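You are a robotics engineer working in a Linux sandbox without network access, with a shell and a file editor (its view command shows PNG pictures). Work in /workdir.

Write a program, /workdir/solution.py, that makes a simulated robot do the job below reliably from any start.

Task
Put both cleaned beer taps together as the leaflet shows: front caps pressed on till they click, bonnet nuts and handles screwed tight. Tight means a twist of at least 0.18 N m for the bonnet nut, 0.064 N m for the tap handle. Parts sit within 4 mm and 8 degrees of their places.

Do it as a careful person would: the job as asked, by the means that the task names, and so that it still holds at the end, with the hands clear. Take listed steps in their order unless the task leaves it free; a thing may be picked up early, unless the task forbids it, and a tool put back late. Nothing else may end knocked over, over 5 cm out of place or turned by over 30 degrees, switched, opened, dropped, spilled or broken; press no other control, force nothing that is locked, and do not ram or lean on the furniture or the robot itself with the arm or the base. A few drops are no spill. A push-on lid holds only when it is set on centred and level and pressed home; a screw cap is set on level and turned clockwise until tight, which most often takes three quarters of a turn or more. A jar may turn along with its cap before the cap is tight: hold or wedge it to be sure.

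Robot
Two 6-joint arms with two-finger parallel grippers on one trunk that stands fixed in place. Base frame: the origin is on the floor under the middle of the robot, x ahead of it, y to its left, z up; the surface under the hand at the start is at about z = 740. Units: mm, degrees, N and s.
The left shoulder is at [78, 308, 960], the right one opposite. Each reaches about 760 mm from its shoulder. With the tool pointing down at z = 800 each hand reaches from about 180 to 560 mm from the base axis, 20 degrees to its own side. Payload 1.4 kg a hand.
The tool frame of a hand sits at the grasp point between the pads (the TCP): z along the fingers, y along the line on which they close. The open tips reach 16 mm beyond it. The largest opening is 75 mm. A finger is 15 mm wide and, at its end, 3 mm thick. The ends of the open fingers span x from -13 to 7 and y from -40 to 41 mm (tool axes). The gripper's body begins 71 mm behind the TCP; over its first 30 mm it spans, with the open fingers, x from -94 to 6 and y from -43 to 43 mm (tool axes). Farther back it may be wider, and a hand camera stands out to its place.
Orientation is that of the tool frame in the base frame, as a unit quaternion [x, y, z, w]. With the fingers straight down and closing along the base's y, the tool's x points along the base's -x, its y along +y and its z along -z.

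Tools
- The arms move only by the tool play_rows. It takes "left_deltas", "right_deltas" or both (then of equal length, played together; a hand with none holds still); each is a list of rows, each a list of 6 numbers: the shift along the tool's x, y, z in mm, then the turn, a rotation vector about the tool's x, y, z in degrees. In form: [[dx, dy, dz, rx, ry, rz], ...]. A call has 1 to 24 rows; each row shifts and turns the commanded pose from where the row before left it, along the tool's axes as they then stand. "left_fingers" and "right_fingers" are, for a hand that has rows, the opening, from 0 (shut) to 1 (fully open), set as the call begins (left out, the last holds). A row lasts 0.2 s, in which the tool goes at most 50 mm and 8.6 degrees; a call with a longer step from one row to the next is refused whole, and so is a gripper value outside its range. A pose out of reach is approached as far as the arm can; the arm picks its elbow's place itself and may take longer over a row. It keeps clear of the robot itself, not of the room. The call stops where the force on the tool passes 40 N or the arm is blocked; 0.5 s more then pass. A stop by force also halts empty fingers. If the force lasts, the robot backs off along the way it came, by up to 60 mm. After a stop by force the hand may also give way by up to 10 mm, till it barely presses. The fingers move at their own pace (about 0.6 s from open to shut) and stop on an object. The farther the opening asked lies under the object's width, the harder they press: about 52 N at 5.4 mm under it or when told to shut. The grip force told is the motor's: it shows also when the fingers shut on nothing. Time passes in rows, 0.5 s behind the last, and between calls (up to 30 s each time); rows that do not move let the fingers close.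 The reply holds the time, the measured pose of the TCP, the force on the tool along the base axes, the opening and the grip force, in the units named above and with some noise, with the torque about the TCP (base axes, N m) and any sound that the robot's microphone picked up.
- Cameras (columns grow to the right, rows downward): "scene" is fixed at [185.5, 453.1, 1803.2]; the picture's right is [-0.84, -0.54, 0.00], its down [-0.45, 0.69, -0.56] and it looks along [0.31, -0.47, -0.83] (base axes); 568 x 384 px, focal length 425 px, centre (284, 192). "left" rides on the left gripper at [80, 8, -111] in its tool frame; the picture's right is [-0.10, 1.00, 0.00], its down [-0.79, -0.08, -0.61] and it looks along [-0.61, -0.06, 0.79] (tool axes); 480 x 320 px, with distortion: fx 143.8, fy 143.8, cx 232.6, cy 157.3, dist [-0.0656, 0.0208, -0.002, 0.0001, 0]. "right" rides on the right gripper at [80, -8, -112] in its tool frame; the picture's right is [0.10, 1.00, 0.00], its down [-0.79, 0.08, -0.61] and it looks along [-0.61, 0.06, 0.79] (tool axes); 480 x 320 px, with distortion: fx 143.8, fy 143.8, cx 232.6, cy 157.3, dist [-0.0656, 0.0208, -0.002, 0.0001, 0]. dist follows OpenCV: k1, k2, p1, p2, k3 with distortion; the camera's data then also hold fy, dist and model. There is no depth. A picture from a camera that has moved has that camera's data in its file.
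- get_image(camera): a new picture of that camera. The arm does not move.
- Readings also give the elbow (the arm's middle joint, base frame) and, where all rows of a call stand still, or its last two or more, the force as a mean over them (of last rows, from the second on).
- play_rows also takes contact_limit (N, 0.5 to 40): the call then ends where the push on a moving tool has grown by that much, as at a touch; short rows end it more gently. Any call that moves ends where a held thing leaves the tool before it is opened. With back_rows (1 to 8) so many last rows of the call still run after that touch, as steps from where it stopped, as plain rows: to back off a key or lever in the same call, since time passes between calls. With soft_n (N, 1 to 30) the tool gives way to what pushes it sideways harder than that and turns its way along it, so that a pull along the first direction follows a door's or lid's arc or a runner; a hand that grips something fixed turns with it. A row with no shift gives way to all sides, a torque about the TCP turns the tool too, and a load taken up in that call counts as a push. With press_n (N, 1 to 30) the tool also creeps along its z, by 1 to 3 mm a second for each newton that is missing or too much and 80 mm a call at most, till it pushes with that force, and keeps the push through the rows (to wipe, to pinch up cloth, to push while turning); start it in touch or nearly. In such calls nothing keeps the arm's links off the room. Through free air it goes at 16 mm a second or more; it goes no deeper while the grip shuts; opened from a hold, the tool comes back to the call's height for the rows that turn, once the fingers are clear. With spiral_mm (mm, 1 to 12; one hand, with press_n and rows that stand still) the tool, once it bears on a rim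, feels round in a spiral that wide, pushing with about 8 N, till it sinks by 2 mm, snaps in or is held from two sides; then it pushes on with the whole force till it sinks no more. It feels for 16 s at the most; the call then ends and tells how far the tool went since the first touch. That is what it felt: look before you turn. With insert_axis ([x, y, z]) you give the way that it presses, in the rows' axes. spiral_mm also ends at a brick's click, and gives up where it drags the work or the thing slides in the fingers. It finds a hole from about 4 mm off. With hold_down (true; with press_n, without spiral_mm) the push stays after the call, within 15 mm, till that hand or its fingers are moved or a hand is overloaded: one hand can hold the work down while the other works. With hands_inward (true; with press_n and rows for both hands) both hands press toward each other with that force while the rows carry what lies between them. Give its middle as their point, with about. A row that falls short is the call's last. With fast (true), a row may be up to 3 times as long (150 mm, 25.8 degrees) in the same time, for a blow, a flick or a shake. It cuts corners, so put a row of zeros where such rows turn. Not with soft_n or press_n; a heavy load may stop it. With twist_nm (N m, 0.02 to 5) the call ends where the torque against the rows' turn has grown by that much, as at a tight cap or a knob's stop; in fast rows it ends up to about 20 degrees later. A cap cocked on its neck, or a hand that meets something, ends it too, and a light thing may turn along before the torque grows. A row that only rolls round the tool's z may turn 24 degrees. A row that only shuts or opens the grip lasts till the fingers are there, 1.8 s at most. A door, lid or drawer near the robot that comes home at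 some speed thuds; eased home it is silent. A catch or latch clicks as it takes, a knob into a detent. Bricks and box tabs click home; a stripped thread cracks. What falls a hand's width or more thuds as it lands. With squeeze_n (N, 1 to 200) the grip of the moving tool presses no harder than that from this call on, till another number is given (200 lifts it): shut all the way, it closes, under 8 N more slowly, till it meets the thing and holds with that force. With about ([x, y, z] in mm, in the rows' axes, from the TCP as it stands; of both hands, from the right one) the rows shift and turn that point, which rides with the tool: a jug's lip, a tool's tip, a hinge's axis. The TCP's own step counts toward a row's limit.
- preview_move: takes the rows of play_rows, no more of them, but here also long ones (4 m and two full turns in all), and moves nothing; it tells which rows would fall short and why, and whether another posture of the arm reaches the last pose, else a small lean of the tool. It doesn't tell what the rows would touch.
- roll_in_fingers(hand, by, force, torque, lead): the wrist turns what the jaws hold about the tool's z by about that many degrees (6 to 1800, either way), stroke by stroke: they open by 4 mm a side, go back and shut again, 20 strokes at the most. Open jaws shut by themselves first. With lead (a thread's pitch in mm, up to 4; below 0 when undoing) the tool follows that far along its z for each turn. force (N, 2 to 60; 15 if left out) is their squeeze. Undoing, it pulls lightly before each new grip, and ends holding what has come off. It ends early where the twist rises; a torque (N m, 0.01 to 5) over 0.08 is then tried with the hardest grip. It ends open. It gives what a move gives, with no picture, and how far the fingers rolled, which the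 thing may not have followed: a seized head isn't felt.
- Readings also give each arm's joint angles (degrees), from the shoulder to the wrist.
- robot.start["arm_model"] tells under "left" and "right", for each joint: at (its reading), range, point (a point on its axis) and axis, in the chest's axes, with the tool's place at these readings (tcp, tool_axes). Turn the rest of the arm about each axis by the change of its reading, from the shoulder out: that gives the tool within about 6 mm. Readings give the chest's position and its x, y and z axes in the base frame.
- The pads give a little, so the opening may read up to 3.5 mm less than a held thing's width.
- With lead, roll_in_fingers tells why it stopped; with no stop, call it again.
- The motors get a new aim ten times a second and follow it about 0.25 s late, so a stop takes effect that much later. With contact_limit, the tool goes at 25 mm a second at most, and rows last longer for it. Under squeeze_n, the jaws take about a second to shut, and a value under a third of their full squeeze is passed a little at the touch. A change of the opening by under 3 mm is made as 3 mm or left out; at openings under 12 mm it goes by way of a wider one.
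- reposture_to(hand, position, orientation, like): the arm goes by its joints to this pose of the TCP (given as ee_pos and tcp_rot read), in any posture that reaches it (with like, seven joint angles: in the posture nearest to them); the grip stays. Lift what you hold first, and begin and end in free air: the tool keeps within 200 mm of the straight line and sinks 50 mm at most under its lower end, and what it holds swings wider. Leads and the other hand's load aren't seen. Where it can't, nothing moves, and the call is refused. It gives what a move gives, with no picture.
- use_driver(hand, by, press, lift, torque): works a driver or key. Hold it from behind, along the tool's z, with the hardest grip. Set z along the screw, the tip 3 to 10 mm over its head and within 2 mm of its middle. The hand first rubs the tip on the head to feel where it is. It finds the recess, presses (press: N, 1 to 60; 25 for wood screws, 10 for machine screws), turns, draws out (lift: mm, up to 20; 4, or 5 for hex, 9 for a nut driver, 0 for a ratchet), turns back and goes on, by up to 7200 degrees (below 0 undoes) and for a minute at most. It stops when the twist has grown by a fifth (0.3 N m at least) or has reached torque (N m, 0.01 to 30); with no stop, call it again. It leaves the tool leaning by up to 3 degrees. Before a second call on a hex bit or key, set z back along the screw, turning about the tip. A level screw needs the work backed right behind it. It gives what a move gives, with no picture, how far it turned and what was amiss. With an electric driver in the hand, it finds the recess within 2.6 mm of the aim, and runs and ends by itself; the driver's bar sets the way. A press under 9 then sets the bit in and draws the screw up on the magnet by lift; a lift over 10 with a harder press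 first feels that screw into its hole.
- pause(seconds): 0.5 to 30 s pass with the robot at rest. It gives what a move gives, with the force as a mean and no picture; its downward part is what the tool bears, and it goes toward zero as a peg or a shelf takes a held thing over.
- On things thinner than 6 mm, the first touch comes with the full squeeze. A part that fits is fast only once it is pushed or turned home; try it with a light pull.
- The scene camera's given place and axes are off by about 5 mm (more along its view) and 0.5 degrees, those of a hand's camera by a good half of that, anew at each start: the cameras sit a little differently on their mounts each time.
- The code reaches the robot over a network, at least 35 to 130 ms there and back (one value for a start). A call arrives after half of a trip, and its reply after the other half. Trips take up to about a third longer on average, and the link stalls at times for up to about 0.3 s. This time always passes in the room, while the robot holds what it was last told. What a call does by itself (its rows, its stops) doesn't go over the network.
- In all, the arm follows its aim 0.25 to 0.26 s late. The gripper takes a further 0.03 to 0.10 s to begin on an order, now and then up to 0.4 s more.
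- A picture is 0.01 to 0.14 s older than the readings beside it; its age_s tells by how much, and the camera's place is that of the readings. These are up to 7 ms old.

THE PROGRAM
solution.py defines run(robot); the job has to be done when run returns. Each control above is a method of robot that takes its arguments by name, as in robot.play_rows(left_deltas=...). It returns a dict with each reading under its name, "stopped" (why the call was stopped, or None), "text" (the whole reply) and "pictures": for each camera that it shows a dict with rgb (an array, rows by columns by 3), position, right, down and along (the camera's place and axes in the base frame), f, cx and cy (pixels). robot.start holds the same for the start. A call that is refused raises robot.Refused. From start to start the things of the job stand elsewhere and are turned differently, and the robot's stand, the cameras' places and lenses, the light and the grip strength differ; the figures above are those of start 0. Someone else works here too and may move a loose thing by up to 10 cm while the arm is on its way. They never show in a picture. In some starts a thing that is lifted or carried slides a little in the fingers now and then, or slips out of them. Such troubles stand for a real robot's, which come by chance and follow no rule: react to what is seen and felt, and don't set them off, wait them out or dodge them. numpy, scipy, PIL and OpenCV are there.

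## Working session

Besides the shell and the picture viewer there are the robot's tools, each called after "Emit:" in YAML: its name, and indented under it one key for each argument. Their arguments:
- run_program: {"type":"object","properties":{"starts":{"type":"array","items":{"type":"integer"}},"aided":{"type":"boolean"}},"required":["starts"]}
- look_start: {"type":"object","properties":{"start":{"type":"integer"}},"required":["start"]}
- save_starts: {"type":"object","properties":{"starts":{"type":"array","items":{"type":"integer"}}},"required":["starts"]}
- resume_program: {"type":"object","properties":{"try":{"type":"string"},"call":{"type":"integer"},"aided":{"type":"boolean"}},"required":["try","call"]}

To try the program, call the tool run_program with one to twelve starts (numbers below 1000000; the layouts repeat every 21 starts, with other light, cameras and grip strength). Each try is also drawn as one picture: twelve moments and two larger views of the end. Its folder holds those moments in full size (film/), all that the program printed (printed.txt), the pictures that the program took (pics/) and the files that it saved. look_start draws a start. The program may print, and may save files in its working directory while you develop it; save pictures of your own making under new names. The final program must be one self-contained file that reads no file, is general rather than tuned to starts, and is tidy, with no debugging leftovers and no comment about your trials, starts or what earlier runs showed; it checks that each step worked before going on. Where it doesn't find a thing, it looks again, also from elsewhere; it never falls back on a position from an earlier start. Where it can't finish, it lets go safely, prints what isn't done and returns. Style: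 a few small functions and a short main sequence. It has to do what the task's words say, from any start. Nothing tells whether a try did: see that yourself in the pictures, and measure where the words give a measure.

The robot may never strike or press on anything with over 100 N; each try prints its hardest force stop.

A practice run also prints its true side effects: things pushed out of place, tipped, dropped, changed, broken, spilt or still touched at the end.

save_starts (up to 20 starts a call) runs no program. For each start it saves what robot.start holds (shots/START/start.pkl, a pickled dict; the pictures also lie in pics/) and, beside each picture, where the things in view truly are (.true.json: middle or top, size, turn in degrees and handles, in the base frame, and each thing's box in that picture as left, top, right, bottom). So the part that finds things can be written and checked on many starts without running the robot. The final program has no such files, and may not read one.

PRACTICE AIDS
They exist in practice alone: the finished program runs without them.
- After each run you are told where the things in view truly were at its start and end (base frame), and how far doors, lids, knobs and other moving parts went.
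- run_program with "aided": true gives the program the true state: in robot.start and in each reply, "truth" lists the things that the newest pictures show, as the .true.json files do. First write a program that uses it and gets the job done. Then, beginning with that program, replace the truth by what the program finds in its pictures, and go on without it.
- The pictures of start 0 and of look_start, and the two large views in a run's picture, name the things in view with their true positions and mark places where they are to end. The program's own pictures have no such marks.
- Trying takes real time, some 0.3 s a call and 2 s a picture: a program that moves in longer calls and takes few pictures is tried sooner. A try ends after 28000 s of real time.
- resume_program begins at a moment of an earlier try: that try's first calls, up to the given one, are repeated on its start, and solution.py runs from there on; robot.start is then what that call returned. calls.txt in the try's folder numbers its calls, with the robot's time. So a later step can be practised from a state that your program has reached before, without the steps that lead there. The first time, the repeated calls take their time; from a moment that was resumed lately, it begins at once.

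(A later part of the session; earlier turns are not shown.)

```bash
cd /workdir && cat src/base.py src/arm.py src/move.py
```

```text
import collections
import contextlib
import copy
import functools
import itertools

import cv2
import numpy as np
from scipy.linalg import block_diag
from scipy.ndimage import gaussian_filter1d
from scipy.spatial import ConvexHull
from scipy.spatial.distance import cdist
from scipy.spatial.transform import Rotation

# ---------------------------------------------------------------- geometry

X, Y, Z = np.eye(3)
RANDOM = np.random.default_rng(0)


def vec(*v):
    return np.array(v, float)


def norm(v):
    return np.sqrt(np.einsum("...i,...i", v, v))


def unit(v):
    return v / np.maximum(norm(v), 1e-12)[..., None]


def turn(rotvec):
    """Rotation matrix of a rotation vector in degrees."""
    return cv2.Rodrigues(np.radians(np.asarray(rotvec, float)))[0]


def turn_of(R):
    return Rotation.from_matrix(R).as_rotvec(degrees=True)


def frame(p=(0, 0, 0), R=np.eye(3)):
    T = np.eye(4)
    T[:3, :3], T[:3, 3] = R, p
    return T


def spin(rotvec):
    return frame(R=turn(rotvec))


inv = np.linalg.inv


def apply(T, points):
    return np.asarray(points, float) @ T[:3, :3].T + T[:3, 3]


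def local(T, points):
    """The points in the frame T."""
    return (points - T[:3, 3]) @ T[:3, :3]


def shifted(T, by):
    T = T.copy()
    T[..., :3, 3] += by
    return T


def nudged(T, step, pivot=None):
    """T turned by step[3:] about the pivot (else its own origin) and shifted by step[:3], along the outer axes."""
    pivot = T[:3, 3] if pivot is None else pivot
    R = turn(step[3:])
    return frame(pivot + R @ (T[:3, 3] - pivot) + step[:3], R @ T[:3, :3])


def step_to(A, B):
    """The step for which nudged(A, step) is B."""
    return np.r_[B[:3, 3] - A[:3, 3], turn_of(B[:3, :3] @ A[:3, :3].T)]


def pace(poses, speed):
    """Places on a way through the poses (1.5 is midway between the second and third), at most speed apart, eased."""
    steps = [step_to(A, B) for A, B in zip(poses, poses[1:])]
    ends = np.cumsum([0] + [max(norm(s[:3]), norm(s[3:]) * 5.5, .01) for s in steps])
    eased = np.sin(np.linspace(-np.pi / 2, np.pi / 2, int(ends[-1] / speed * 1.5) + 3)[1:]) / 2 + .5
    return np.interp(eased * ends[-1], ends, range(len(ends)))


def between(keys, places):
    return np.transpose([np.interp(places, range(len(keys)), column) for column in np.transpose(keys)])


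def tool(p, yaw=0, pitch=0):
    """Tool pose whose z leans by pitch from straight down toward the heading yaw."""
    return frame(p, turn(Z * yaw) @ turn(-Y * pitch) @ np.diag([-1., 1, -1]))


# ---------------------------------------------------------------- the arms

JOINTS = [0, 1, 3, 4, 5, 6]


class Trouble(Exception):
    """A step did not go as planned."""


def wrapped(angle):
    return (angle + 180) % 360 - 180


class Chain:
    """Kinematics of one arm as its motors see it, in the robot's base frame."""

    def __init__(self, start, name):
        model = start["arm_model"][name]
        chest = frame(start["chest position"], np.transpose(start["chest axes"]))
        self.at = np.array(model["at"])[JOINTS]
        self.limits = np.array(model["range"])[JOINTS].T
        self.points = apply(chest, model["point"])[JOINTS]
        self.axes = unit(np.array(model["axis"])[JOINTS] @ chest[:3, :3].T)
        self.tcp = chest @ frame(model["tcp"], Rotation.from_matrix(np.transpose(model["tool_axes"])).as_matrix())

    def links(self, q):
        """Tool pose, and the joints' points and axes."""
        T, points, axes = np.eye(4), [], []
        for point, axis, angle in zip(self.points, self.axes, q - self.at):
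            points.append(apply(T, point))
            axes.append(T[:3, :3] @ axis)
            R = turn(axis * angle)
            T = T @ frame(point - R @ point, R)
        return T @ self.tcp, np.array(points), np.array(axes)

    def pose(self, q):
        return self.links(q)[0]

    def jacobian(self, q, at=(0, 0, 0)):
        T, points, axes = self.links(q)
        return np.vstack([np.radians(np.cross(axes, apply(T, at) - points)).T, axes.T])

    def load(self, q):
        """Torque of the arm's own weight on each joint, N m."""
        T, p, axes = self.links(q)
        centres = np.array([p[0], (p[1] + p[2]) / 2, (p[2] + p[3]) / 2, (p[3] + p[4]) / 2, p[5], apply(T, (-42, 0, -100))])
        weights = np.triu(np.ones((6, 6))) * vec(0, 1.47, .98, .47, .4, .7) * 9.81e-3
        levers = weights @ centres - weights.sum(1)[:, None] * p
        return levers[:, 0] * axes[:, 1] - levers[:, 1] * axes[:, 0]

    def solve(self, T):
        """Joint angles for one or many tool poses, and the degrees left to the nearest limit."""
        p, axes = self.points, self.axes
        wrist = p[5] + axes[5] * (axes[5] @ (p[4] - p[5]))

        def in_plane(T):
            """The wrist's place and axes in the arm's upright plane, as complex numbers."""
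            M = T @ inv(self.tcp)
            w, roll = M[..., :3, :3] @ wrist + M[..., :3, 3] - p[0], M[..., :3, :3] @ axes[5]
            out = unit(w * (1, 1, 0))
            flat = lambda v: (v * out).sum(-1) + 1j * v[..., 2]
            pitch = flat(roll) / abs(flat(roll))
            swing = np.einsum("...i,...ij->...j", out * pitch.imag[..., None] - Z * pitch.real[..., None], M[..., :3, :3])
            return (flat, flat(w), pitch, np.arctan2(out[..., 1], out[..., 0]) * np.sign(axes[0, 2]),
                    -np.arcsin((roll * np.cross(Z, out)).sum(-1).clip(-1, 1)),
                    -np.arctan2(np.cross(axes[4], swing) @ axes[5], swing @ axes[4]))

        flat, w0, pitch0, *angles0 = in_plane(self.tcp)
        _, w, pitch, *angles = in_plane(T)
        upper, fore = flat(p[2] - p[1]), flat(p[3] - p[2])
        reach = w - (w0 - flat(p[3] - p[0])) * pitch / pitch0 - flat(p[1] - p[0])
        bend = np.arccos(np.clip((abs(reach) ** 2 - abs(upper) ** 2 - abs(fore) ** 2) / (2 * abs(upper * fore)), -1, 1))
        elbow = bend + np.angle(fore / upper)
        shoulder = -np.angle(reach / (upper + fore * np.exp(-1j * elbow)))
        base, swing, roll = (a - a0 for a, a0 in zip(angles, angles0))
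        q = wrapped(self.at + np.degrees(np.stack([base, shoulder, elbow, -np.angle(pitch / pitch0) - shoulder - elbow, swing, roll], -1)))
        return q, np.minimum(np.minimum(q - self.limits[0], self.limits[1] - q).min(-1), (np.degrees(bend) - 12) / 2)


class Calibration:
    """Kalman filter for where the tool and its camera truly are in the station's frame."""

    BASE, ZERO, BEND, MOUNT, WANDER = (slice(i, i + 6) for i in range(0, 30, 6))
    SPREAD = np.r_[15, 15, 5, .7, .7, 1.5, 1.5, 1.5, 1.5, 2.5, 2, 2, 0, .15, .25, .6, .4, .3,
                   2.5, 2, 3, .35, .35, .35, .8, .8, .8, .2, .2, .2]

    def __init__(self, chain, station, mount):
        self.chain, self.base, self.nominal_mount = chain, inv(station), mount
        self.x, self.P = np.zeros(30), np.diag(self.SPREAD ** 2)
        self.last, self.limits = chain.at, chain.limits.copy()
        self.limits[0, 2] = 8 + chain.solve(shifted(chain.tcp, X * 999))[0][2]  # the elbow stays a little bent

    def tool(self, q, x=None):
        x = self.x if x is None else x
        T = self.chain.pose(q + x[self.ZERO] + x[self.BEND] * self.chain.load(q))
        return nudged(self.base @ nudged(T, x[self.BASE], self.chain.points[0]), x[self.WANDER])

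    def mount(self, x=None):
        return nudged(self.nominal_mount, (self.x if x is None else x)[self.MOUNT])

    def rough(self, T):
        """Joint angles and their margins for many poses at once."""
        q, margin = self.chain.solve(inv(nudged(np.eye(4), self.x[self.BASE], self.chain.points[0])) @ inv(self.base) @ T)
        return q - self.x[self.ZERO], margin - 3

    def solve(self, T, within=2):
        """Joint angles that bring the tool this near to the pose, in mm and degrees."""
        q = self.rough(T)[0]
        for _ in range(3):
            aim = self.chain.pose(q)
            q = np.clip(q + self.chain.solve(aim @ inv(self.tool(q)) @ T)[0] - self.chain.solve(aim)[0], *self.limits)
        if abs(step_to(self.tool(q), T)).max() > within:
            raise Trouble("a pose is out of reach")
        return q

    def travel(self, q):
        """What the model leaves unexplained is forgotten as the arm moves on."""
        keep = np.ones(30)
        keep[self.WANDER] = .9 * np.exp(-norm(q - self.last) / 30)
        self.x, self.last = self.x * keep, q
        self.P = self.P * np.outer(keep, keep) + np.diag(self.SPREAD ** 2 * (1 - keep ** 2))

    def sight(self, picture, shape, camera, x, P):
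        """The match of the shape in the picture, and the filter's state after it."""
        picture.pose = camera(x)
        H = np.array([step_to(picture.pose, camera(x + .01 * e)) * 100 for e in np.eye(30)]).T
        S = H @ P @ H.T
        match = Match([picture], shape, np.eye(4), np.linalg.cholesky(S) * 1.3, picture.eye)
        gain, after = P @ H.T @ inv(S), inv(inv(S) + match.information)
        return match, x + gain @ step_to(picture.pose, inv(match.pose) @ picture.pose), P - gain @ (S - after) @ gain.T

    def learn(self, picture, shape, camera, searches=0):
        """Learns from a shape in whose frame the camera stands at camera(x); searches more widely if it fits badly."""
        best = self.sight(picture, shape, camera, self.x, self.P)
        doubt, good = np.r_[self.SPREAD[self.BASE] * .7, np.zeros(24)], max(.54, best[0].support + .07)
        for _ in range(searches):
            if best[0].support < .54 and best[0].seen > 200:
                other = self.sight(picture, shape, camera, RANDOM.normal(self.x, doubt), self.P + np.diag(doubt ** 2))
                best = other if other[0].support > good else best
        self.support = best[0].support
        if self.support > .4:
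            _, self.x, self.P = best
        return self.support > .4


class Arm:
    """Moves one arm to true poses in the station's frame, in spite of the friction in its soft joints."""

    SAG = vec(0, .15, .35, -.15, 0, 0)
    KNEE = vec(.13, .1, .16, .2, .08, .14)
    GAIN = vec(.92, .95, .98, .86, .73, .89)
    SCATTER = vec(.07, .13, .17, .12, .07, .07)
    STIFFNESS = np.radians(vec(80, 80, 80, 10, 10, 10))

    def __init__(self, robot, side, station):
        self.robot, self.side, self.name = robot, side, "left" if side == LEFT else "right"
        self.chain = Chain(robot.start, self.name)
        self.read(robot.start)
        self.command, self.calls, self.held, self.exit, self.snapped = None, 0, None, None, False
        self.home, self.aside = tool((-230, side * 400, 220), 0, 30), tool((-290, side * 510, 260), side * 30, 10)
        picture = Picture(robot.start["pictures"][self.name])
        self.model = Calibration(self.chain, station, inv(self.chain.pose(self.q)) @ picture.pose)
        self.model.learn(picture, gripper_edges(side), self.model.mount)

    def read(self, reply):
        told = frame(reply[self.name + "_ee_pos"], Rotation.from_quat(reply[self.name + "_tcp_rot"]).as_matrix())
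        q = np.array(reply[self.name + "_joint angles"])[JOINTS]
        J = self.chain.jacobian(q)
        self.q = q + np.linalg.solve(J.T @ J + np.eye(6), J.T @ step_to(self.chain.pose(q), told))
        self.reply, self.width = reply, reply[self.name + "_gripper_width"]

    @property
    def pose(self):
        return self.model.tool(self.q)

    def balls(self, poses, opening, load=None):
        """For each tool pose, balls that cover the hand, its load, and the motor that swings round at the wrist."""
        balls, roll = hand_balls(self.side, round(opening)), np.radians(self.model.rough(poses)[0][:, 5])
        if load:
            balls = np.vstack([balls, np.c_[apply(load.in_hand, load.kind.balls[:, :3]), load.kind.balls[:, 3]]])
        motor = vec(-44, 0, -166, 35) - 65 * np.c_[np.cos(roll), self.side * np.sin(roll)] @ np.eye(2, 4)
        return np.hstack([np.tile(balls, (len(poses), 1, 1)), motor[:, None]])

    def picture(self, screens):
        """A new picture, placed by the station's edges in it; the calibration learns from it."""
        picture, model = Picture(self.robot.get_image(camera=self.name)["pictures"][self.name]), self.model
        model.travel(self.q)
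        picture.screens = screens + [(gripper(round(self.width)), self.pose, 2)]
        picture.placed = model.learn(picture, STATION, lambda x: model.tool(self.q, x) @ model.mount(x), searches=4)
        picture.pose = self.pose @ model.mount()
        picture.screens = [(gripper(round(self.width)), self.pose, 1)]
        return picture

    def friction(self, q):
        """How far each joint's aim has to lead before the joint moves."""
        _, points, axes = self.chain.links(q)
        out = (points[2:4] - points[1]) @ np.cross(axes[1], Z)
        return vec(.42, np.clip(.51 + .00176 * out.sum(), .6, 1.8), .98, .98, .75, .78)

    def call(self, control, **arguments):
        try:
            self.read(getattr(self.robot, control)(**arguments))
        except self.robot.Refused as refusal:
            raise Trouble(refusal)
        self.snapped |= "snap" in self.reply["text"]
        return self.reply["stopped"]

    def reposture(self, q):
        """Goes by the joints; after this the commanded pose is known exactly."""
        T = self.chain.pose(np.clip(q - self.SAG, *self.chain.limits))
        self.call("reposture_to", hand=self.name, position=T[:3, 3].tolist(), like=np.insert(q, 2, 0).tolist(),
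                  orientation=Rotation.from_matrix(T[:3, :3]).as_quat().tolist())
        self.command, self.calls = T, 0

    def rest(self):
        """Takes all strain off the joints."""
        self.reposture(self.q)

    def rows(self, rows, **options):
        stopped = self.call("play_rows", **{self.name + "_deltas": rows}, **options)
        self.calls += 1
        if stopped:
            self.rest()
            raise Trouble(stopped)

    def play(self, aims):
        rows = []
        for q in aims:
            step = step_to(self.command, self.chain.pose(np.clip(q - self.SAG, *self.chain.limits)))
            n = int(max(norm(step[:3]) / 48, norm(step[3:]) / 8.4)) + 1
            for _ in range(n):
                rows.append((step.reshape(2, 3) / n @ self.command[:3, :3]).ravel().tolist())
                self.command = nudged(self.command, step / n)
        for i in range(0, len(rows), 24):
            self.rows(rows[i:i + 24])

    def fingers(self, opening, squeeze=200):
        self.rows([[0] * 6], squeeze_n=squeeze, **{self.name + "_fingers": min(opening / 75, 1)})

    def run(self, path, relax=True):
        """One set of joint angles for each row; every joint's aim leads by its friction."""
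        if relax and self.calls > 12:
            self.rest()
        lead, aims = np.zeros(6), []
        for a, b in zip([self.q, *path], path):
            lead = np.clip(lead + (b - a) / .15, -1, 1)
            aims.append(b + lead * self.friction(b))
        self.play(aims + [aims[-1]] + [path[-1]] * relax)

    def follow(self, poses, relax=True, within=2):
        self.run([self.model.solve(T, within) for T in poses], relax)

    def line(self, goal, speed, within=2):
        start = self.pose
        self.follow([nudged(start, step_to(start, goal) * t) for t in pace([start, goal], speed)], within=within)

    def note_exit(self, direction, distance):
        """Notes how the hand is to leave the tight place it is in or goes into."""
        self.exit = direction, direction @ self.pose[:3, 3] + distance

    def withdraw(self):
        if self.exit:
            (direction, level), self.exit = self.exit, None
            self.line(shifted(self.pose, direction * max(level - direction @ self.pose[:3, 3], 0)), 12, within=99)

    def bearing(self, q, force, at):
        """How far each joint's aim has to lead for the tool's point `at` to press with this force."""
        return np.degrees(force @ self.chain.jacobian(q, at)[:3]) / 1000 / self.STIFFNESS

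    def pulse(self, dq, extra=0):
        """A small step of some joints while the others stick."""
        beyond = self.KNEE * np.log(np.expm1(np.clip(abs(dq) / self.GAIN / self.KNEE, .01, 200)))
        aim = self.q + np.sign(dq) * (self.friction(self.q) + beyond + extra)
        self.play([aim, aim, self.q + dq * .8])

    def best_step(self, error, tolerance, at):
        """Joint step with the least expected error; joints that would only add scatter stay still."""
        J = np.array([step_to(self.pose @ frame(at), self.model.tool(self.q + .1 * e) @ frame(at)) * 10 for e in np.eye(6)]).T
        A, b = J / tolerance[:, None], error / tolerance
        gain = (A ** 2).sum(0)
        best = (b @ b, np.zeros(6))
        for used in map(np.array, list(itertools.product((False, True), repeat=6))[1:]):
            dq, B = np.zeros(6), A[:, used]
            dq[used] = np.linalg.solve(B.T @ B + np.diag(.04 * gain[used]), B.T @ b)
            cost = ((b - A @ dq) ** 2).sum() + gain[used] @ (self.SCATTER ** 2 + .04 * dq ** 2)[used]
            best = min(best, (cost, dq), key=lambda c: c[0])
        return best[1]

    def settle(self, goal, tolerance, at=PAD, lean=1.2):
        """Pulses until the tool's point `at` is within the tolerance along each axis."""
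        tolerance, extra = np.r_[np.broadcast_to(tolerance, 3), [lean] * 3], np.zeros((2, 6))
        for _ in range(8):
            error = step_to(self.pose @ frame(at), goal @ frame(at))
            dq = self.best_step(error, tolerance, at) * (abs(error) > tolerance).any()
            if not dq.any():
                return
            before, way = self.q, (dq > 0).astype(int)
            self.pulse(dq, extra[way, range(6)])
            extra[way, range(6)] += np.clip(.6 * (dq - self.q + before) * np.sign(dq), -.3, .3)
            extra = extra.clip(-.9, .9)
```

```bash
cd /workdir && cat src/bench.py src/plan.py
```

```text
# ---------------------------------------------------------------- what stands where, and ways past it

PLAY, WIDE = 11, 14  # by how much the jaws open wider than a part, to take it and to swing round it
VIEWS = np.array([(yaw, pitch) for yaw in range(-90, 91, 10) for pitch in range(-10, 71, 10)])
SURVEY = [(-170, 420, 260, 0, 10), (40, 420, 260, 0, 20), (-70, 300, 210, 0, 20), (60, 200, 260, 0, 20),
          (110, 110, 290, -45, 50), (-150, 110, 260, 0, 10)]  # x and y of the point, distance, yaw and pitch
NEAR_VIEWS = [(-35, 45, .27), (0, 20, 0), (35, 45, .27)]


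class Bench:
    """The two arms and the parts that are known."""

    def __init__(self, robot):
        station = find_station(Picture(robot.start["pictures"]["scene"]))
        self.arms = {side: Arm(robot, side, station) for side in (LEFT, RIGHT)}
        self.parts = [Part(kind, pose) for kind, pose in holders(LEFT) + holders(RIGHT)]
        self.walls, self.surveys, self.stale = np.maximum(150 - GRID[..., 0], 0), 0, True
        for arm in self.arms.values():
            arm.reposture(arm.model.solve(arm.home))

    def gaps(self, poses, balls, but=None, most=24):
        """The gap between each ball and anything else, for each pose of the balls' frame."""
        points = (balls[..., :3] @ poses[:, :3, :3].transpose(0, 2, 1) + poses[:, None, :3, 3]).reshape(-1, 3)
        reach = most + balls[..., 3].max(initial=0)
        i, j = np.int32((points - GRID[0, 0])[:, :2] / CELL).clip(0, np.subtract(self.walls.shape, 1)).T
        gaps = np.min([points[:, 2], STATION.gaps(points, reach), np.maximum(self.walls[i, j], points[:, 2] - 270)], 0)
        for part in self.parts:
            if part.in_hand is None and part is not but:
                gaps = np.minimum(gaps, part.kind.shape.gaps(local(part.pose, points), reach))
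        return (gaps.reshape(-1, balls.shape[-2]) - balls[..., 3]).clip(None, most)

    def clearance(self, arm, poses):
        return self.gaps(poses, arm.balls(poses, arm.width, arm.held)).min(1)

    def route(self, arm, goal):
        """Goes to the goal by the shortest way that keeps well clear."""
        arm.withdraw()
        start = arm.pose

        def stops(pose, q):
            poses = np.array([shifted(pose, vec(-back, 0, up)) for back in (0, 50, 110) for up in (0, 40, 90, 160)][1:])
            poses = np.vstack([poses, [pose @ frame(-Z * 50)]])
            return [(pose, q)] + [(T, arm.model.solve(T)) for T in poses[arm.model.rough(poses)[1] > 2]]

        leaving, coming = stops(start, arm.q), stops(goal, arm.model.solve(goal))
        ends, best = self.clearance(arm, np.array([start, goal])), (-np.inf,)
        ways = [tuple(zip(leaving[0], a, b, coming[0])) for a in leaving for b in coming]
        for way, keys in sorted(ways, key=lambda way: norm(np.diff(np.array(way[0])[:, :3, 3], axis=0)).sum()):
            poses = np.array([arm.model.tool(q) for q in between(keys, pace(way, 18))])
            gaps, away = self.clearance(arm, poses), cdist(poses[:, :3, 3], [start[:3, 3], goal[:3, 3]])
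            spare = (gaps - np.minimum((ends - 1.5 + away / 8).min(1), 20)).min()
            if spare > 0:
                return arm.run(between(keys, pace(way, 40)))
            if spare > best[0] and gaps.min() > min(*ends, 4) - 2:
                best = spare, way, keys
        if len(best) == 1:
            raise Trouble("no clear way")
        arm.run(between(best[2], pace(best[1], 15)))

    def travel(self, arm, goal):
        """Takes one arm to the goal; the other stands aside first."""
        other = self.arms[-arm.side]
        if norm((other.pose - other.aside)[:3, 3]) > 60:
            self.route(other, other.aside)
        self.route(arm, goal)

    def look(self, arm, *at):
        """A picture in which all but the given parts count as screens."""
        if arm.held:
            arm.held.pose = arm.pose @ arm.held.in_hand
        picture = arm.picture([(part.kind.shape, part.pose, 1.5) for part in self.parts])
        picture.screens += [(STATION, np.eye(4), -1)] + [(part.kind.shape, part.pose, 0) for part in self.parts if part not in at]
        return picture

    def glance(self, arm, point, distance, yaw, pitch, slant=.14):
        """Turns the hand's camera on the point, from as near to this yaw and pitch as it can; tells whether it could."""
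        poses = np.array([tool((0, 0, 0), *view) for view in VIEWS])
        poses[:, :3, 3] = point - poses[:, :3, :3] @ (arm.model.mount()[:3, 3] + distance * unit(vec(-slant, 0, 1)))
        margin = arm.model.rough(poses)[1]
        heading = np.degrees(np.arctan2(*(point - apply(arm.model.base, arm.chain.points[0]))[1::-1]))
        cost = norm((VIEWS - (heading + yaw, pitch)) * (.6, 1)) + 60 / margin.clip(1)
        usable = (margin > 2) & (self.clearance(arm, poses) > 16)
        for pose in poses[usable][np.argsort(cost[usable])[:3]]:
            with contextlib.suppress(Trouble):
                self.travel(arm, pose)
                return True
        return False

    def survey(self):
        """Looks over the bench with both hands for the loose parts, from other places each time."""
        loose, pictures = [part for part in self.parts if not part.fitted], []
        for side, arm in self.arms.items():
            self.travel(arm, arm.home)
            arm.fingers(75)
            pictures.append(self.look(arm, *loose))
            for x, y, distance, yaw, pitch in SURVEY:
                dx, dy, swing = RANDOM.normal(size=3) * 20 * min(self.surveys, 2)
                if self.glance(arm, vec(x + dx, side * y + dy, 0), distance, side * yaw + swing, pitch):
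                    pictures.append(self.look(arm, *loose))
        pictures = [picture for picture in pictures if picture.placed]
        if len(pictures) < 4:
            raise Trouble("the station is not in sight")
        self.walls, self.parts = find_parts(pictures, [part for part in self.parts if part.fitted])
        self.surveys, self.stale = self.surveys + 1, False

    def forget(self, part):
        """Gives up a part that is not where it was; if it was clearly there, the bench has changed."""
        self.parts.remove(part)
        self.stale |= part.support > .4

    def inspect(self, part):
        """Makes sure of a lying part's kind and pose from near by."""
        arm = min(self.arms.values(), key=lambda arm: norm(part.place - apply(arm.model.base, arm.chain.points[0])))
        if arm.width < 70:
            arm.withdraw()
            arm.fingers(75)
        pictures = [self.look(arm, part) for view in NEAR_VIEWS if self.glance(arm, part.place, 120 + part.kind.half, *view)]
        if pictures:
            found = identify(pictures, part.kind, part.pose)
            if found.support < .36 or any(found.overlaps(other) for other in self.parts if other.sure and other is not part):
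                return self.forget(part)
            part.kind, part.pose, part.support = found.kind, found.pose, found.support
        part.sure = True

    def choose(self, kind, side):
        """A loose part of this kind, best one from this side."""
        for _ in range(8):
            likely = [part for part in self.parts if not part.fitted and part.kind in ((kind,) if part.sure else kind.like)]
            if self.stale or not likely:
                self.survey()
                continue
            part = min(likely, key=lambda part: (part.kind is not kind, 200 * part.misses - side * part.place[1]))
            if not part.sure:
                self.inspect(part)
            if part.sure and part.kind is kind:
                return part
        raise Trouble(f"no {kind.name} found")

    def watch(self, arm):
        """Finds how the held part sits in the fingers, also if it has slid."""
        part = arm.held
        picture, pose = self.look(arm, part), arm.pose @ part.gripped
        firm, slid = (track([picture], part.kind, pose, arm.pose[:3, :3] * (give, .5, give), .7, apply(arm.pose, PAD)) for give in (.7, 4))
        if slid.support > .4 and slid.score > firm.score + 7:
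            firm, part.gripped = slid, inv(arm.pose) @ slid.pose
        part.pose = firm.pose if firm.support > .25 else pose
        part.in_hand = inv(arm.pose) @ part.pose
        return firm


# ---------------------------------------------------------------- planning grips

SPINS = np.array([spin(Z * angle) for angle in range(0, 360, 10)])
LEANS = np.array([tool((0, 0, 0), 0, angle) for angle in range(-180, 180, 5)])
SIDES = SPINS[::18]
ENDS = spin(X * 90) @ SIDES
RIM = np.array([spin(X * angle) @ side for angle in range(-40, 41, 10) for side in SIDES])
ASKEW = np.array([spin(Z * angle) @ spin(X * tilt) for angle in range(0, 360, 5) for tilt in (-20, 0, 20)])
SPOTS = np.array([(x, y, 0) for y in (0, 60, -60, 120, -120) for x in (-160, -205)], float)
RAISE, BACK = frame(Z * 30), frame(-Z * 30)

# A way to hold a part: how the jaws may lie on it, where along its z, how far apart, how much higher at the most,
# at what further cost, with which point of the fingers, and by how much wider they open.
Hold = collections.namedtuple("Hold", "turns along width highest cost pad play", defaults=(5, 0, PAD, PLAY))
Grip = collections.namedtuple("Grip", "cost tool hold away")  # the tool's pose in the part's frame; the way in and out
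Plan = collections.namedtuple("Plan", "cost arm pose grip target")
HOLDS = {PISTON: [Hold(SIDES, 10, 11, 8), Hold(SIDES, 25, 7, 7, 6)],
         LEVER: [Hold(SPINS, 22, 8, 7)],
         HANDLE: [Hold(SPINS, along, width, 5, cost) for along, width, cost in ((-20, 20, 0), (-33, 18, 3), (0, 22, 3), (25, 25, 12))],
         BADGE: [Hold(RIM, 10.7, 49.6, 9)],
         **{cup: [Hold(SPINS, 2, cup.width)] for cup in CUPS},
         **{ring: [Hold(SPINS, 3, ring.width), Hold(ENDS, 0, 12, 13, 10), Hold(ASKEW, 3, ring.width, 3, 25, PAD + Z * 4, 7)] for ring in RINGS}}


def finger_tips(opening):
    return np.array([(x, y * opening / 2 + thick, 16, 0) for x in (7, -3.5) for y in (1, -1) for thick in (0, y * 3)])


class Seat:
    """Where a part goes on. Its leading end (face from its middle) comes from lift above the mouth,
    meets the rim leaning and a little aside, sways across it, and straightens as it goes depth in."""

    def __init__(self, kind, side):
        y = side * TAP_Y
        spigot, stem = frame((SPIGOT_X, y, BORE_Z)) @ AHEAD, frame((.5, y, 164))
        self.mouth, self.face, self.lift, self.lean, self.aside, self.sway, self.depth = {
            PISTON: (spigot, 26, 22, 10, -3.7, 5, 24),
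            CAP: (spigot, 10, 22, -4, -1, 0, 6),
            LEVER: (frame((0, y, 105)), 34, 36, 0, 0, 0, 9),
            WASHER: (stem, 6, 20, -8, -2.5, 0, 39),
            NUT: (stem, 11, 22, -8, -2.5, 0, 41.6),
            COLLAR: (stem, 6, 20, -8, -2.5, 0, 24),
            HANDLE: (stem, 47, 20, -8, -2.5, 0, 6),
            BADGE: (frame((SLOT_X, side * SLOT_Y, BAR_TOP)), 35.5, 22, 8, -2.2, 0, 16)}[kind]
        self.kind, self.side, self.part = kind, side, None
        self.name = f"{'left' if side == LEFT else 'right'} {kind.name}"

    def pose(self, deeper=0):
        return self.mouth @ frame(Z * (self.face - self.depth - deeper))

    def offer(self, grip, depth, aside=0, across=0, lean=0):
        """The tool's pose in the mouth's frame; aside is the way in which the hand slides off when it is blocked."""
        slide = unit(grip[:3, 2] * (1, 1, 0))
        axis = np.cross(Z, slide)
        return frame(slide * aside + axis * across - Z * depth, turn(axis * lean)) @ frame(Z * self.face) @ grip

    def ways(self, grip):
        """For each way to turn the part about its axis: the mouth's pose, and poses that the tool has to pass."""
        mouths = self.mouth @ (SIDES if self.kind is LEVER else SPINS[:1] if self.kind in KEYED else SPINS)
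        keys = [self.offer(grip, depth, self.aside, 0, self.lean) for depth in (-self.lift, 0)] + [self.offer(grip, self.depth)]
        return mouths, mouths[:, None] @ keys


class Spot:
    """A pose in which a part can lie on the table; it may be let go short of that by a tilt about the jaws' line."""

    def __init__(self, kind, pose, tilt=0):
        self.kind, self.pose, self.tilt = kind, pose, tilt

    def ways(self, grip):
        poses = self.pose @ (SPINS if self.kind.round else SPINS[:1]) @ spin(grip[:3, 1] * self.tilt)
        tips = apply(grip, finger_tips(self.kind.width + PLAY)[:, :3])
        poses[:, 2, 3] = -np.minimum((poses[:, 2, :3] @ self.kind.corners.T).min(1), (poses[:, 2, :3] @ tips.T).min(1) - 2)
        poses = poses[poses[:, 2, 3] < self.pose[2, 3] + 7]
        return poses, np.stack([RAISE @ poses @ grip, poses @ grip], 1)


def awkward(bench, arm, poses, opening, part, stretch=0):
    """How awkward each tool pose is for the arm; endless where it is out of reach or touches something but the part."""
    q, margin = arm.model.rough(poses)
    margin = margin + stretch
    balls, room = arm.balls(poses[margin > 1], opening), np.zeros(margin.shape)
    room[margin > 1] = (bench.gaps(poses[margin > 1], balls, part, 16) / (1 + .06 * norm(balls[..., :3] - PAD))).min(1)
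    pitch, roll = np.degrees(np.arccos(-poses[..., 2, 2].clip(-1, 1))), np.degrees(np.arcsin(poses[..., 2, 1].clip(-1, 1)))
    cost = (15 / margin.clip(1) + 1.5 / room.clip(.01) + ((pitch - 45) / 20) ** 2 + (roll / 20) ** 2
            + ((q[..., 4] - 90) / 60) ** 2 + (q[..., 5] / 90) ** 2)
    return np.where(room > .05, cost, np.inf)


def grips(bench, arm, part, pose, hold):
    """The ways to take the part in this pose with this hold, the best first; after a miss, others get their turn."""
    poses, opening = pose @ frame(Z * hold.along) @ hold.turns[:, None] @ LEANS @ frame(-hold.pad), hold.width + hold.play
    poses = poses[(poses[..., 2, 2] < -.3) & (arm.model.rough(poses)[1] > 0)]
    rise = sum(bench.gaps(shifted(poses, Z * up), finger_tips(opening), part, 2).min(1) < hold.play / 7.5 for up in range(hold.highest + 1))
    poses = shifted(poses, Z * rise[:, None])
    cost = awkward(bench, arm, poses, opening, part) * .6 + rise / 3 + hold.cost + RANDOM.uniform(0, 3 * part.misses, len(poses))
    best = [i for i in np.argsort(cost) if cost[i] < 100 and rise[i] <= hold.highest]
    poses, cost, ways, found = poses[best], cost[best], [], {}
    for away, length, further in ((Z, 30, 0), (-poses[:, :3, 2], 30, 3), (Z, 100, 9))[:1 if part.in_holder else 3]:
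        way = [shifted(poses, away * distance) for distance in range(length, 0, -35)]
        costs = cost + awkward(bench, arm, np.array(way + [way[0] @ BACK]), opening, part, further / 3).mean(0) * .4 + further
        ways += [Grip(c, inv(pose) @ T, hold, (out - T)[:3, 3]) for c, T, out in zip(costs, poses, way[0]) if c < 100]
    for grip in sorted(ways, key=lambda grip: grip.cost):
        look = grip.tool[:3, :3] if part.kind in KEYED and part.in_holder else grip.tool[2, :3]
        found.setdefault(tuple(look.round(1).flat), grip)
    return list(found.values())[:60]


def placing(bench, arm, part, grip, width, target):
    """The cost of the best way to bring the part to a seat or spot with this grip, and the target's pose for it."""
    poses, keys = target.ways(grip)
    cost = awkward(bench, arm, keys, width + 8, part).mean(1)
    return (cost.min(), poses[cost.argmin()]) if len(cost) else (np.inf, None)


def best_plan(bench, part, pose, targets):
    """The best plan to bring the part from this pose to one of the targets, each given with a further cost."""
    best = Plan(np.inf, None, None, None, None)
    alike = [pose, pose @ spin(X * 180)][:1 + (part.kind in RINGS)]
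    for hold, arm, pose in itertools.product(HOLDS[part.kind], bench.arms.values(), alike):
        for grip, (further, target) in itertools.product(grips(bench, arm, part, pose, hold) if hold.cost < best.cost else [], targets):
            if grip.cost + further + 1 < best.cost:
                cost = grip.cost + further + placing(bench, arm, part, grip.tool, hold.width, target)[0]
                best = min(best, Plan(cost, arm, pose, grip, target), key=lambda plan: plan.cost)
    return best


def free_spots(bench, part, side):
    """Spots on the free table, each with the cost of going on from there to the part's seat on this side."""
    kind, seat, spots = part.kind, Seat(part.kind, side), []
    room = cdist(SPOTS, [other.place for other in bench.parts if other is not part] + [Z * 999]).min(1).clip(0, 110)
    for place, rest in itertools.product(SPOTS[np.argsort(-room, kind="stable")[[0, 2]]], rests(kind, 45)):
        pose = resting(kind, rest, place)
        far = 60 + 10 * rest[0, 2] + 30 * max(-rest[2, 2], 0)
        cost = 6 + min(best_plan(bench, Part(kind, pose), pose, [(0, seat)]).cost, far) + 4 * (abs(rest[2, 2]) < .2)
        spots += [(cost + abs(tilt) / 4, Spot(kind, pose, tilt)) for tilt in ((0, -22, 22) if kind in CUPS + RINGS else (0,))]
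    return sorted(spots, key=lambda spot: spot[0])


def plan_fetch(bench, part, seat):
    """The plan to take the part straight to its seat, or else to a spot from which that is easier."""
    direct = best_plan(bench, part, part.pose, [(0, seat)])
    if direct.cost < 22:
        return direct
    return min(direct, best_plan(bench, part, part.pose, free_spots(bench, part, seat.side)), key=lambda plan: plan.cost)


def cramped(bench):
    """The lying parts that are hard to take, or will be once the taps are built."""
    built = copy.copy(bench)
    built.parts = bench.parts + [Part(kind, Seat(kind, side).pose()) for kind in (CAP, NUT, HANDLE) for side in (LEFT, RIGHT)]

    def cost(bench, part):
        return min([grip.cost for arm in bench.arms.values() for grip in grips(bench, arm, part, part.pose, HOLDS[part.kind][0])] + [99])

    return [part for part in bench.parts if part.kind in RINGS + CUPS and cost(built, part) > min(cost(bench, part) + 8, 16)]


def plan_strokes(bench, part, point):
    """The arm and the tool poses, 7.5 degrees apart, of the best stroke to turn the part clockwise."""
    best = (np.inf, None, None)
    for arm, pitch in itertools.product(bench.arms.values(), (35, 45, 55)):
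        poses = np.array([tool(point, yaw, pitch) @ frame(-PAD) for yaw in np.arange(105, -106, -7.5)])
        cost = np.maximum(*(awkward(bench, arm, poses @ back, part.kind.width + WIDE, part) for back in (np.eye(4), BACK)))
        for count in (13, 10, 7):
            for i in range(len(poses) - count + 1):
                best = min(best, (cost[i:i + count].max() + 80 / count, arm, poses[i:i + count]), key=lambda plan: plan[0])
    if best[1] is None:
        raise Trouble("no room to turn it")
    return best[1:]
```

```bash
cd /workdir && cat src/job.py
```

```text
# ---------------------------------------------------------------- the job

SEARCH = [(0, 0), (-1.5, 0), (1.5, 0), (0, 1), (0, -1), (-3, 0), (3, 0)]
FINGER_TIP = vec(-3.5, 0, 16)
THREADS = {NUT: (133, 4.4), HANDLE: (184, 5)}  # height at which it is turned, and how far it goes down


def grasp(arm, width, squeeze=200):
    arm.fingers(0, squeeze)
    if arm.width < 3 or abs(arm.width - width) > 4:
        raise Trouble("the fingers missed the part")


def let_go(arm):
    arm.rest()
    arm.fingers(arm.width + PLAY + 1)
    if arm.held:
        arm.held.pose = arm.pose @ arm.held.in_hand
        arm.held.in_hand = arm.held = None
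    arm.note_exit(-arm.pose[:3, 2], 40)
    arm.withdraw()


def pick(bench, part, plan):
    """Comes down on the part in stages, finding it anew at each, and takes it."""
    arm, grip, kind, pictures = plan.arm, plan.grip, part.kind, []
    part.sure, part.misses = False, part.misses + 1
    if arm is None:
        raise Trouble(f"no way to take the {kind.name}")
    part.pose = plan.pose
    arm.withdraw()
    arm.fingers(grip.hold.width + grip.hold.play)
    bench.travel(arm, shifted(part.pose @ grip.tool, grip.away) @ BACK)
    arm.note_exit(unit(grip.away - arm.pose[:3, 2] * 30), 0)
    stages = [(distance, (2, 2, 4)) for distance in np.arange(norm(grip.away) - 5, 20, -35)]
    for distance, tolerance in stages + [(4, (1.5, 1.5, 3)), (0, (1.2, 1.2, .8))]:
        pictures.append(bench.look(arm, part))
        found = track(pictures, kind, plan.pose, np.eye(3) * 1.5, 1.5)
        last = track(pictures[-1:], kind, found.pose, np.eye(3) * .5, .5)
        if last.seen > 25 and last.support < (.25 if kind is PISTON else .41) - .05 * part.misses or abs(found.step[2]) > 3 + part.misses:
            raise Trouble(f"the {kind.name} is not where it was")
        part.pose = found.pose
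        goal = shifted(part.pose @ grip.tool, unit(grip.away) * distance)
        if distance:
            arm.line(goal, 14)
        arm.settle(goal, tolerance, lean=2 if distance else 1.2)
    grasp(arm, grip.hold.width)
    bench.look(arm, part)
    off = step_to(inv(grip.tool), inv(arm.pose) @ part.pose)
    part.in_hand = part.gripped = nudged(inv(grip.tool), off * (1, 0, 1, 0, 1, 0))  # the pads put the rest right
    part.misses, arm.held = 0, part
    arm.note_exit(unit(grip.away + Z * 6), norm(grip.away))
    arm.withdraw()


def placing_held(bench, arm, target):
    return placing(bench, arm, arm.held, inv(arm.held.in_hand), arm.width - 3, target)


def put_down(bench, arm, spots):
    """Lays the held part on the best of the spots."""
    part, spot = arm.held, min(spots, key=lambda spot: spot[0] + placing_held(bench, arm, spot[1])[0])[1]
    cost, pose = placing_held(bench, arm, spot)
    if cost == np.inf:
        raise Trouble(f"no place for the {part.kind.name}")
    bench.travel(arm, RAISE @ pose @ inv(part.in_hand))
    arm.note_exit(Z, 0)
    for height in (6, -1.5):
        bench.watch(arm)
        arm.line(frame(Z * height) @ pose @ inv(part.in_hand), 6)
    let_go(arm)
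    part.pose = spot.pose


def lay_aside(bench, arm, side):
    put_down(bench, arm, free_spots(bench, arm.held, side))


def take_stock(bench):
    """Looks the bench over, more than once if parts are missing."""
    for _ in range(3):
        bench.survey()
        for part in [part for part in bench.parts if part.support < .42]:
            bench.inspect(part)
        if len(bench.parts) == 2 * len(HOLDS):
            return


def make_room(bench):
    """Moves the parts that the built taps would hem in."""
    for arm in bench.arms.values():
        if arm.held:
            lay_aside(bench, arm, arm.side)
    if bench.stale:
        take_stock(bench)
    for part in cramped(bench):
        bench.inspect(part)
        plan = best_plan(bench, part, part.pose, free_spots(bench, part, LEFT))
        if part.sure and plan.arm:
            pick(bench, part, plan)
            lay_aside(bench, plan.arm, LEFT)


def fetch(bench, seat):
    """Gets a part for the seat into a hand, by way of the table if it lies badly; gives the arm."""
    for _ in range(5):
        arm = next((arm for arm in bench.arms.values() if arm.held), None)
        if arm is None:
            part = bench.choose(seat.kind, seat.side)
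            plan = plan_fetch(bench, part, seat)
            pick(bench, part, plan)
            if plan.target is not seat:
                lay_aside(bench, plan.arm, seat.side)
                continue
            arm = plan.arm
        if arm.held.kind is seat.kind and placing_held(bench, arm, seat)[0] < np.inf:
            return arm
        lay_aside(bench, arm, seat.side)
    raise Trouble(f"no good grip on the {seat.kind.name}")


def aim(bench, arm, goal, tip):
    """Steers the held part by sight until its tip is where it is in the goal pose."""
    part, tolerance = arm.held, .7 + .7 * abs(goal[:3, 2])
    for _ in range(3):
        bench.watch(arm)
        error = abs(step_to(goal @ frame(tip), part.pose @ frame(tip)))
        if (error < np.r_[tolerance * 1.3, 2.5, 2.5, 2.5]).all():
            return
        if error[:3].max() > 3.5:
            arm.line(goal @ inv(part.in_hand), 4)
        arm.settle(goal @ inv(part.in_hand), tolerance, apply(part.in_hand, tip), 2)


def insert(bench, arm, seat):
    """Feels the held part into its mouth and brings it to its depth; tells whether it went."""
    part, tip, entry = arm.held, -Z * seat.face, min(seat.depth + 4, 13)
    mouth, rows = placing_held(bench, arm, seat)[1], np.arange(1, 46)

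    def hand(*key):
        return mouth @ seat.offer(inv(part.in_hand), *key)

    def reached(depth):
        end = local(mouth, apply(arm.pose @ part.in_hand, tip))
        return -end[2] > depth and norm(end[:2]) < 4.5

    for n, (aside, across) in enumerate(SEARCH):
        leaning = seat.aside + aside, across, seat.lean
        bench.travel(arm, hand(-seat.lift, *leaning))
        bench.watch(arm)
        arm.rest()
        arm.note_exit(mouth[:3, 2], 0)
        arm.line(hand(-6, *leaning), 8)
        aim(bench, arm, hand(-3.5, *leaning) @ part.in_hand, tip)
        keys = [(-3.5, *leaning), (0, *leaning), (7, aside, across, seat.lean), (entry, 0, 0, 0)]
        keys = between(keys, np.interp(rows, (0, 5, 31, 45), range(4)))
        keys[:, 2] += seat.sway * (-1) ** n * np.interp(rows, (3, 27, 39), (.4, 1, 0)) * np.sin(rows * np.pi / 6)
        arm.follow([hand(*key) for key in keys])
        if reached(3) and seat.depth > 10:
            arm.line(hand(seat.depth + 4 * (seat.kind is not PISTON)), 4)
        if reached(max(seat.depth - 4, 4.2 - n / 4)):
            return True
    return False


def press_cap(arm):
    """Presses harder and harder until the cap clicks; the soft wrist passes on a hard push only along the hand."""
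    q, tip, along = arm.q, arm.held.in_hand[:3, 3], arm.pose[:3, 2]
    arm.snapped, force = False, np.zeros(3)
    for push in range(13, 36, 3):
        last, force = force, 11 * X + (push - 11) * along / along[0]
        arm.play([q + arm.bearing(q, f, tip) for f in between([last, force], (.3, .7, 1, 1, 1))])
        if arm.snapped:
            break
    arm.play([q + arm.bearing(q, f, tip) for f in np.linspace(force, 0, 6)])
    if not arm.snapped:
        raise Trouble("the front cap does not click")


def check(bench, arm, part, pose):
    """Makes sure by a picture, and by more from elsewhere if in doubt, that the part sits in this pose and no higher."""
    part.pose, part.fitted, pictures = pose, False, []
    for view in [None] + NEAR_VIEWS:
        if view is None or bench.glance(arm, part.place, 130 + part.kind.half, *view):
            pictures.append(bench.look(arm, part))
            match = Match(pictures, part.kind.shape, pose, np.diag(np.r_[.5 + 3.5 * abs(pose[:3, 2] * Z), 1, 1, .01]))
            if match.support > .25 and match.step[2] < 2.8:
                part.fitted = True
                return
    if match.support > .25:
        part.pose, part.sure = match.pose, True
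    elif part in bench.parts:
        bench.forget(part)
    raise Trouble(f"the {part.kind.name} does not sit at its place")


def put_on(bench, seat):
    arm = fetch(bench, seat)
    part = seat.part = arm.held
    if not insert(bench, arm, seat):
        if seat.kind is not LEVER:
            lay_aside(bench, arm, seat.side)
        raise Trouble(f"the {part.kind.name} does not go on")
    if seat.kind is CAP:
        press_cap(arm)
    let_go(arm)
    if seat.kind is not PISTON:
        check(bench, arm, part, seat.pose())


def push_home(bench, seat):
    """Pushes the piston to its stop with the shut fingers."""
    def finger(x):
        return tool((x, seat.side * TAP_Y, BORE_Z - 10), 0, 40) @ frame(-FINGER_TIP)

    arm = min(bench.arms.values(), key=lambda arm: awkward(bench, arm, np.array([finger(-85), finger(-42)]), 0, seat.part).sum())
    bench.travel(arm, finger(-88))
    bench.look(arm)
    arm.fingers(0)
    arm.note_exit(-X, 0)
    arm.settle(finger(-75), (3, 1, 2))
    for x in (-50, -22):
        bench.look(arm)
        arm.line(finger(x), 4)
    end = apply(arm.pose, FINGER_TIP)[0]
    arm.withdraw()
    if abs(end + 39) > 3.5:
        raise Trouble("the piston is not at its stop")
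    seat.part.pose, seat.part.fitted = seat.pose(27), True


def screw(bench, seat):
    """Turns the part stroke by stroke until the twist stays well above that of free turning."""
    part, (height, drop) = seat.part, THREADS[seat.kind]
    arm, poses = plan_strokes(bench, part, vec(*seat.mouth[:2, 3], height))
    arm.fingers(part.kind.width + WIDE)
    bench.travel(arm, poses[0] @ BACK)
    bench.look(arm)
    arm.note_exit(-arm.pose[:3, 2], 0)
    arm.line(poses[0], 12)
    bench.look(arm)
    pieces, twists, high = np.split(poses[1:], len(poses) // 3), [], 0
    for n in range(100):
        if n % len(pieces) == 0:
            if n:
                arm.fingers(part.kind.width + WIDE)
                arm.follow(poses[::-1])
            arm.settle(poses[0], 2, lean=3)
            arm.rest()
            grasp(arm, part.kind.width, 28)
        arm.follow(pieces[n % len(pieces)], relax=False)
        twists.append(arm.reply[arm.name + "_wrist_torque"][2])
        free = np.median(twists[n % len(pieces):-1:len(pieces)] or [.2])
        high = (high + 1) * (twists[-1] > min(free + .2, .4))
        if high == 2:
            let_go(arm)
            return check(bench, arm, part, seat.pose(drop))
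    raise Trouble(f"the {part.kind.name} does not get tight")


def clear_hand(bench, arm):
    if arm.held:
        lay_aside(bench, arm, arm.side)
    bench.route(arm, arm.aside)


def recover(bench):
    """Gets the hands out of tight places after a trouble, and gives up a part that has slipped out."""
    for arm in bench.arms.values():
        arm.rest()
        if arm.held:
            arm.fingers(0)
        if arm.held and arm.width < 3:
            bench.forget(arm.held)
            arm.held, bench.stale = None, True
        if arm.exit and not arm.held:
            arm.fingers(arm.width + PLAY)
        arm.withdraw()


def attempt(bench, action, *target):
    """Tries a step several times; tells whether it worked."""
    for _ in range(7):
        try:
            action(bench, *target)
            return True
        except Trouble as trouble:
            print("Trouble:", trouble)
            with contextlib.suppress(Trouble):
                recover(bench)
    return False


def leaflet():
    """The steps in their order: the left tap, the right tap, the badges."""
    tap = [(PISTON, push_home), (CAP,), (LEVER,), (WASHER,), (NUT, screw), (COLLAR,), (HANDLE, screw)]
    parts = [(Seat(kind, side), after) for side in (LEFT, RIGHT) for kind, *after in tap] + [(Seat(BADGE, side), []) for side in (LEFT, RIGHT)]
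    return [(action, seat) for seat, after in parts for action in (put_on, *after)]


def run(robot):
    bench, steps = Bench(robot), leaflet()
    attempt(bench, make_room)
    while steps and attempt(bench, *steps[0]):
        steps.pop(0)
    if steps:
        print("Not done:", ", ".join(dict.fromkeys(seat.name for _, seat in steps)))
    for arm in sorted(bench.arms.values(), key=lambda arm: not arm.held):
        attempt(bench, clear_hand, arm)
```

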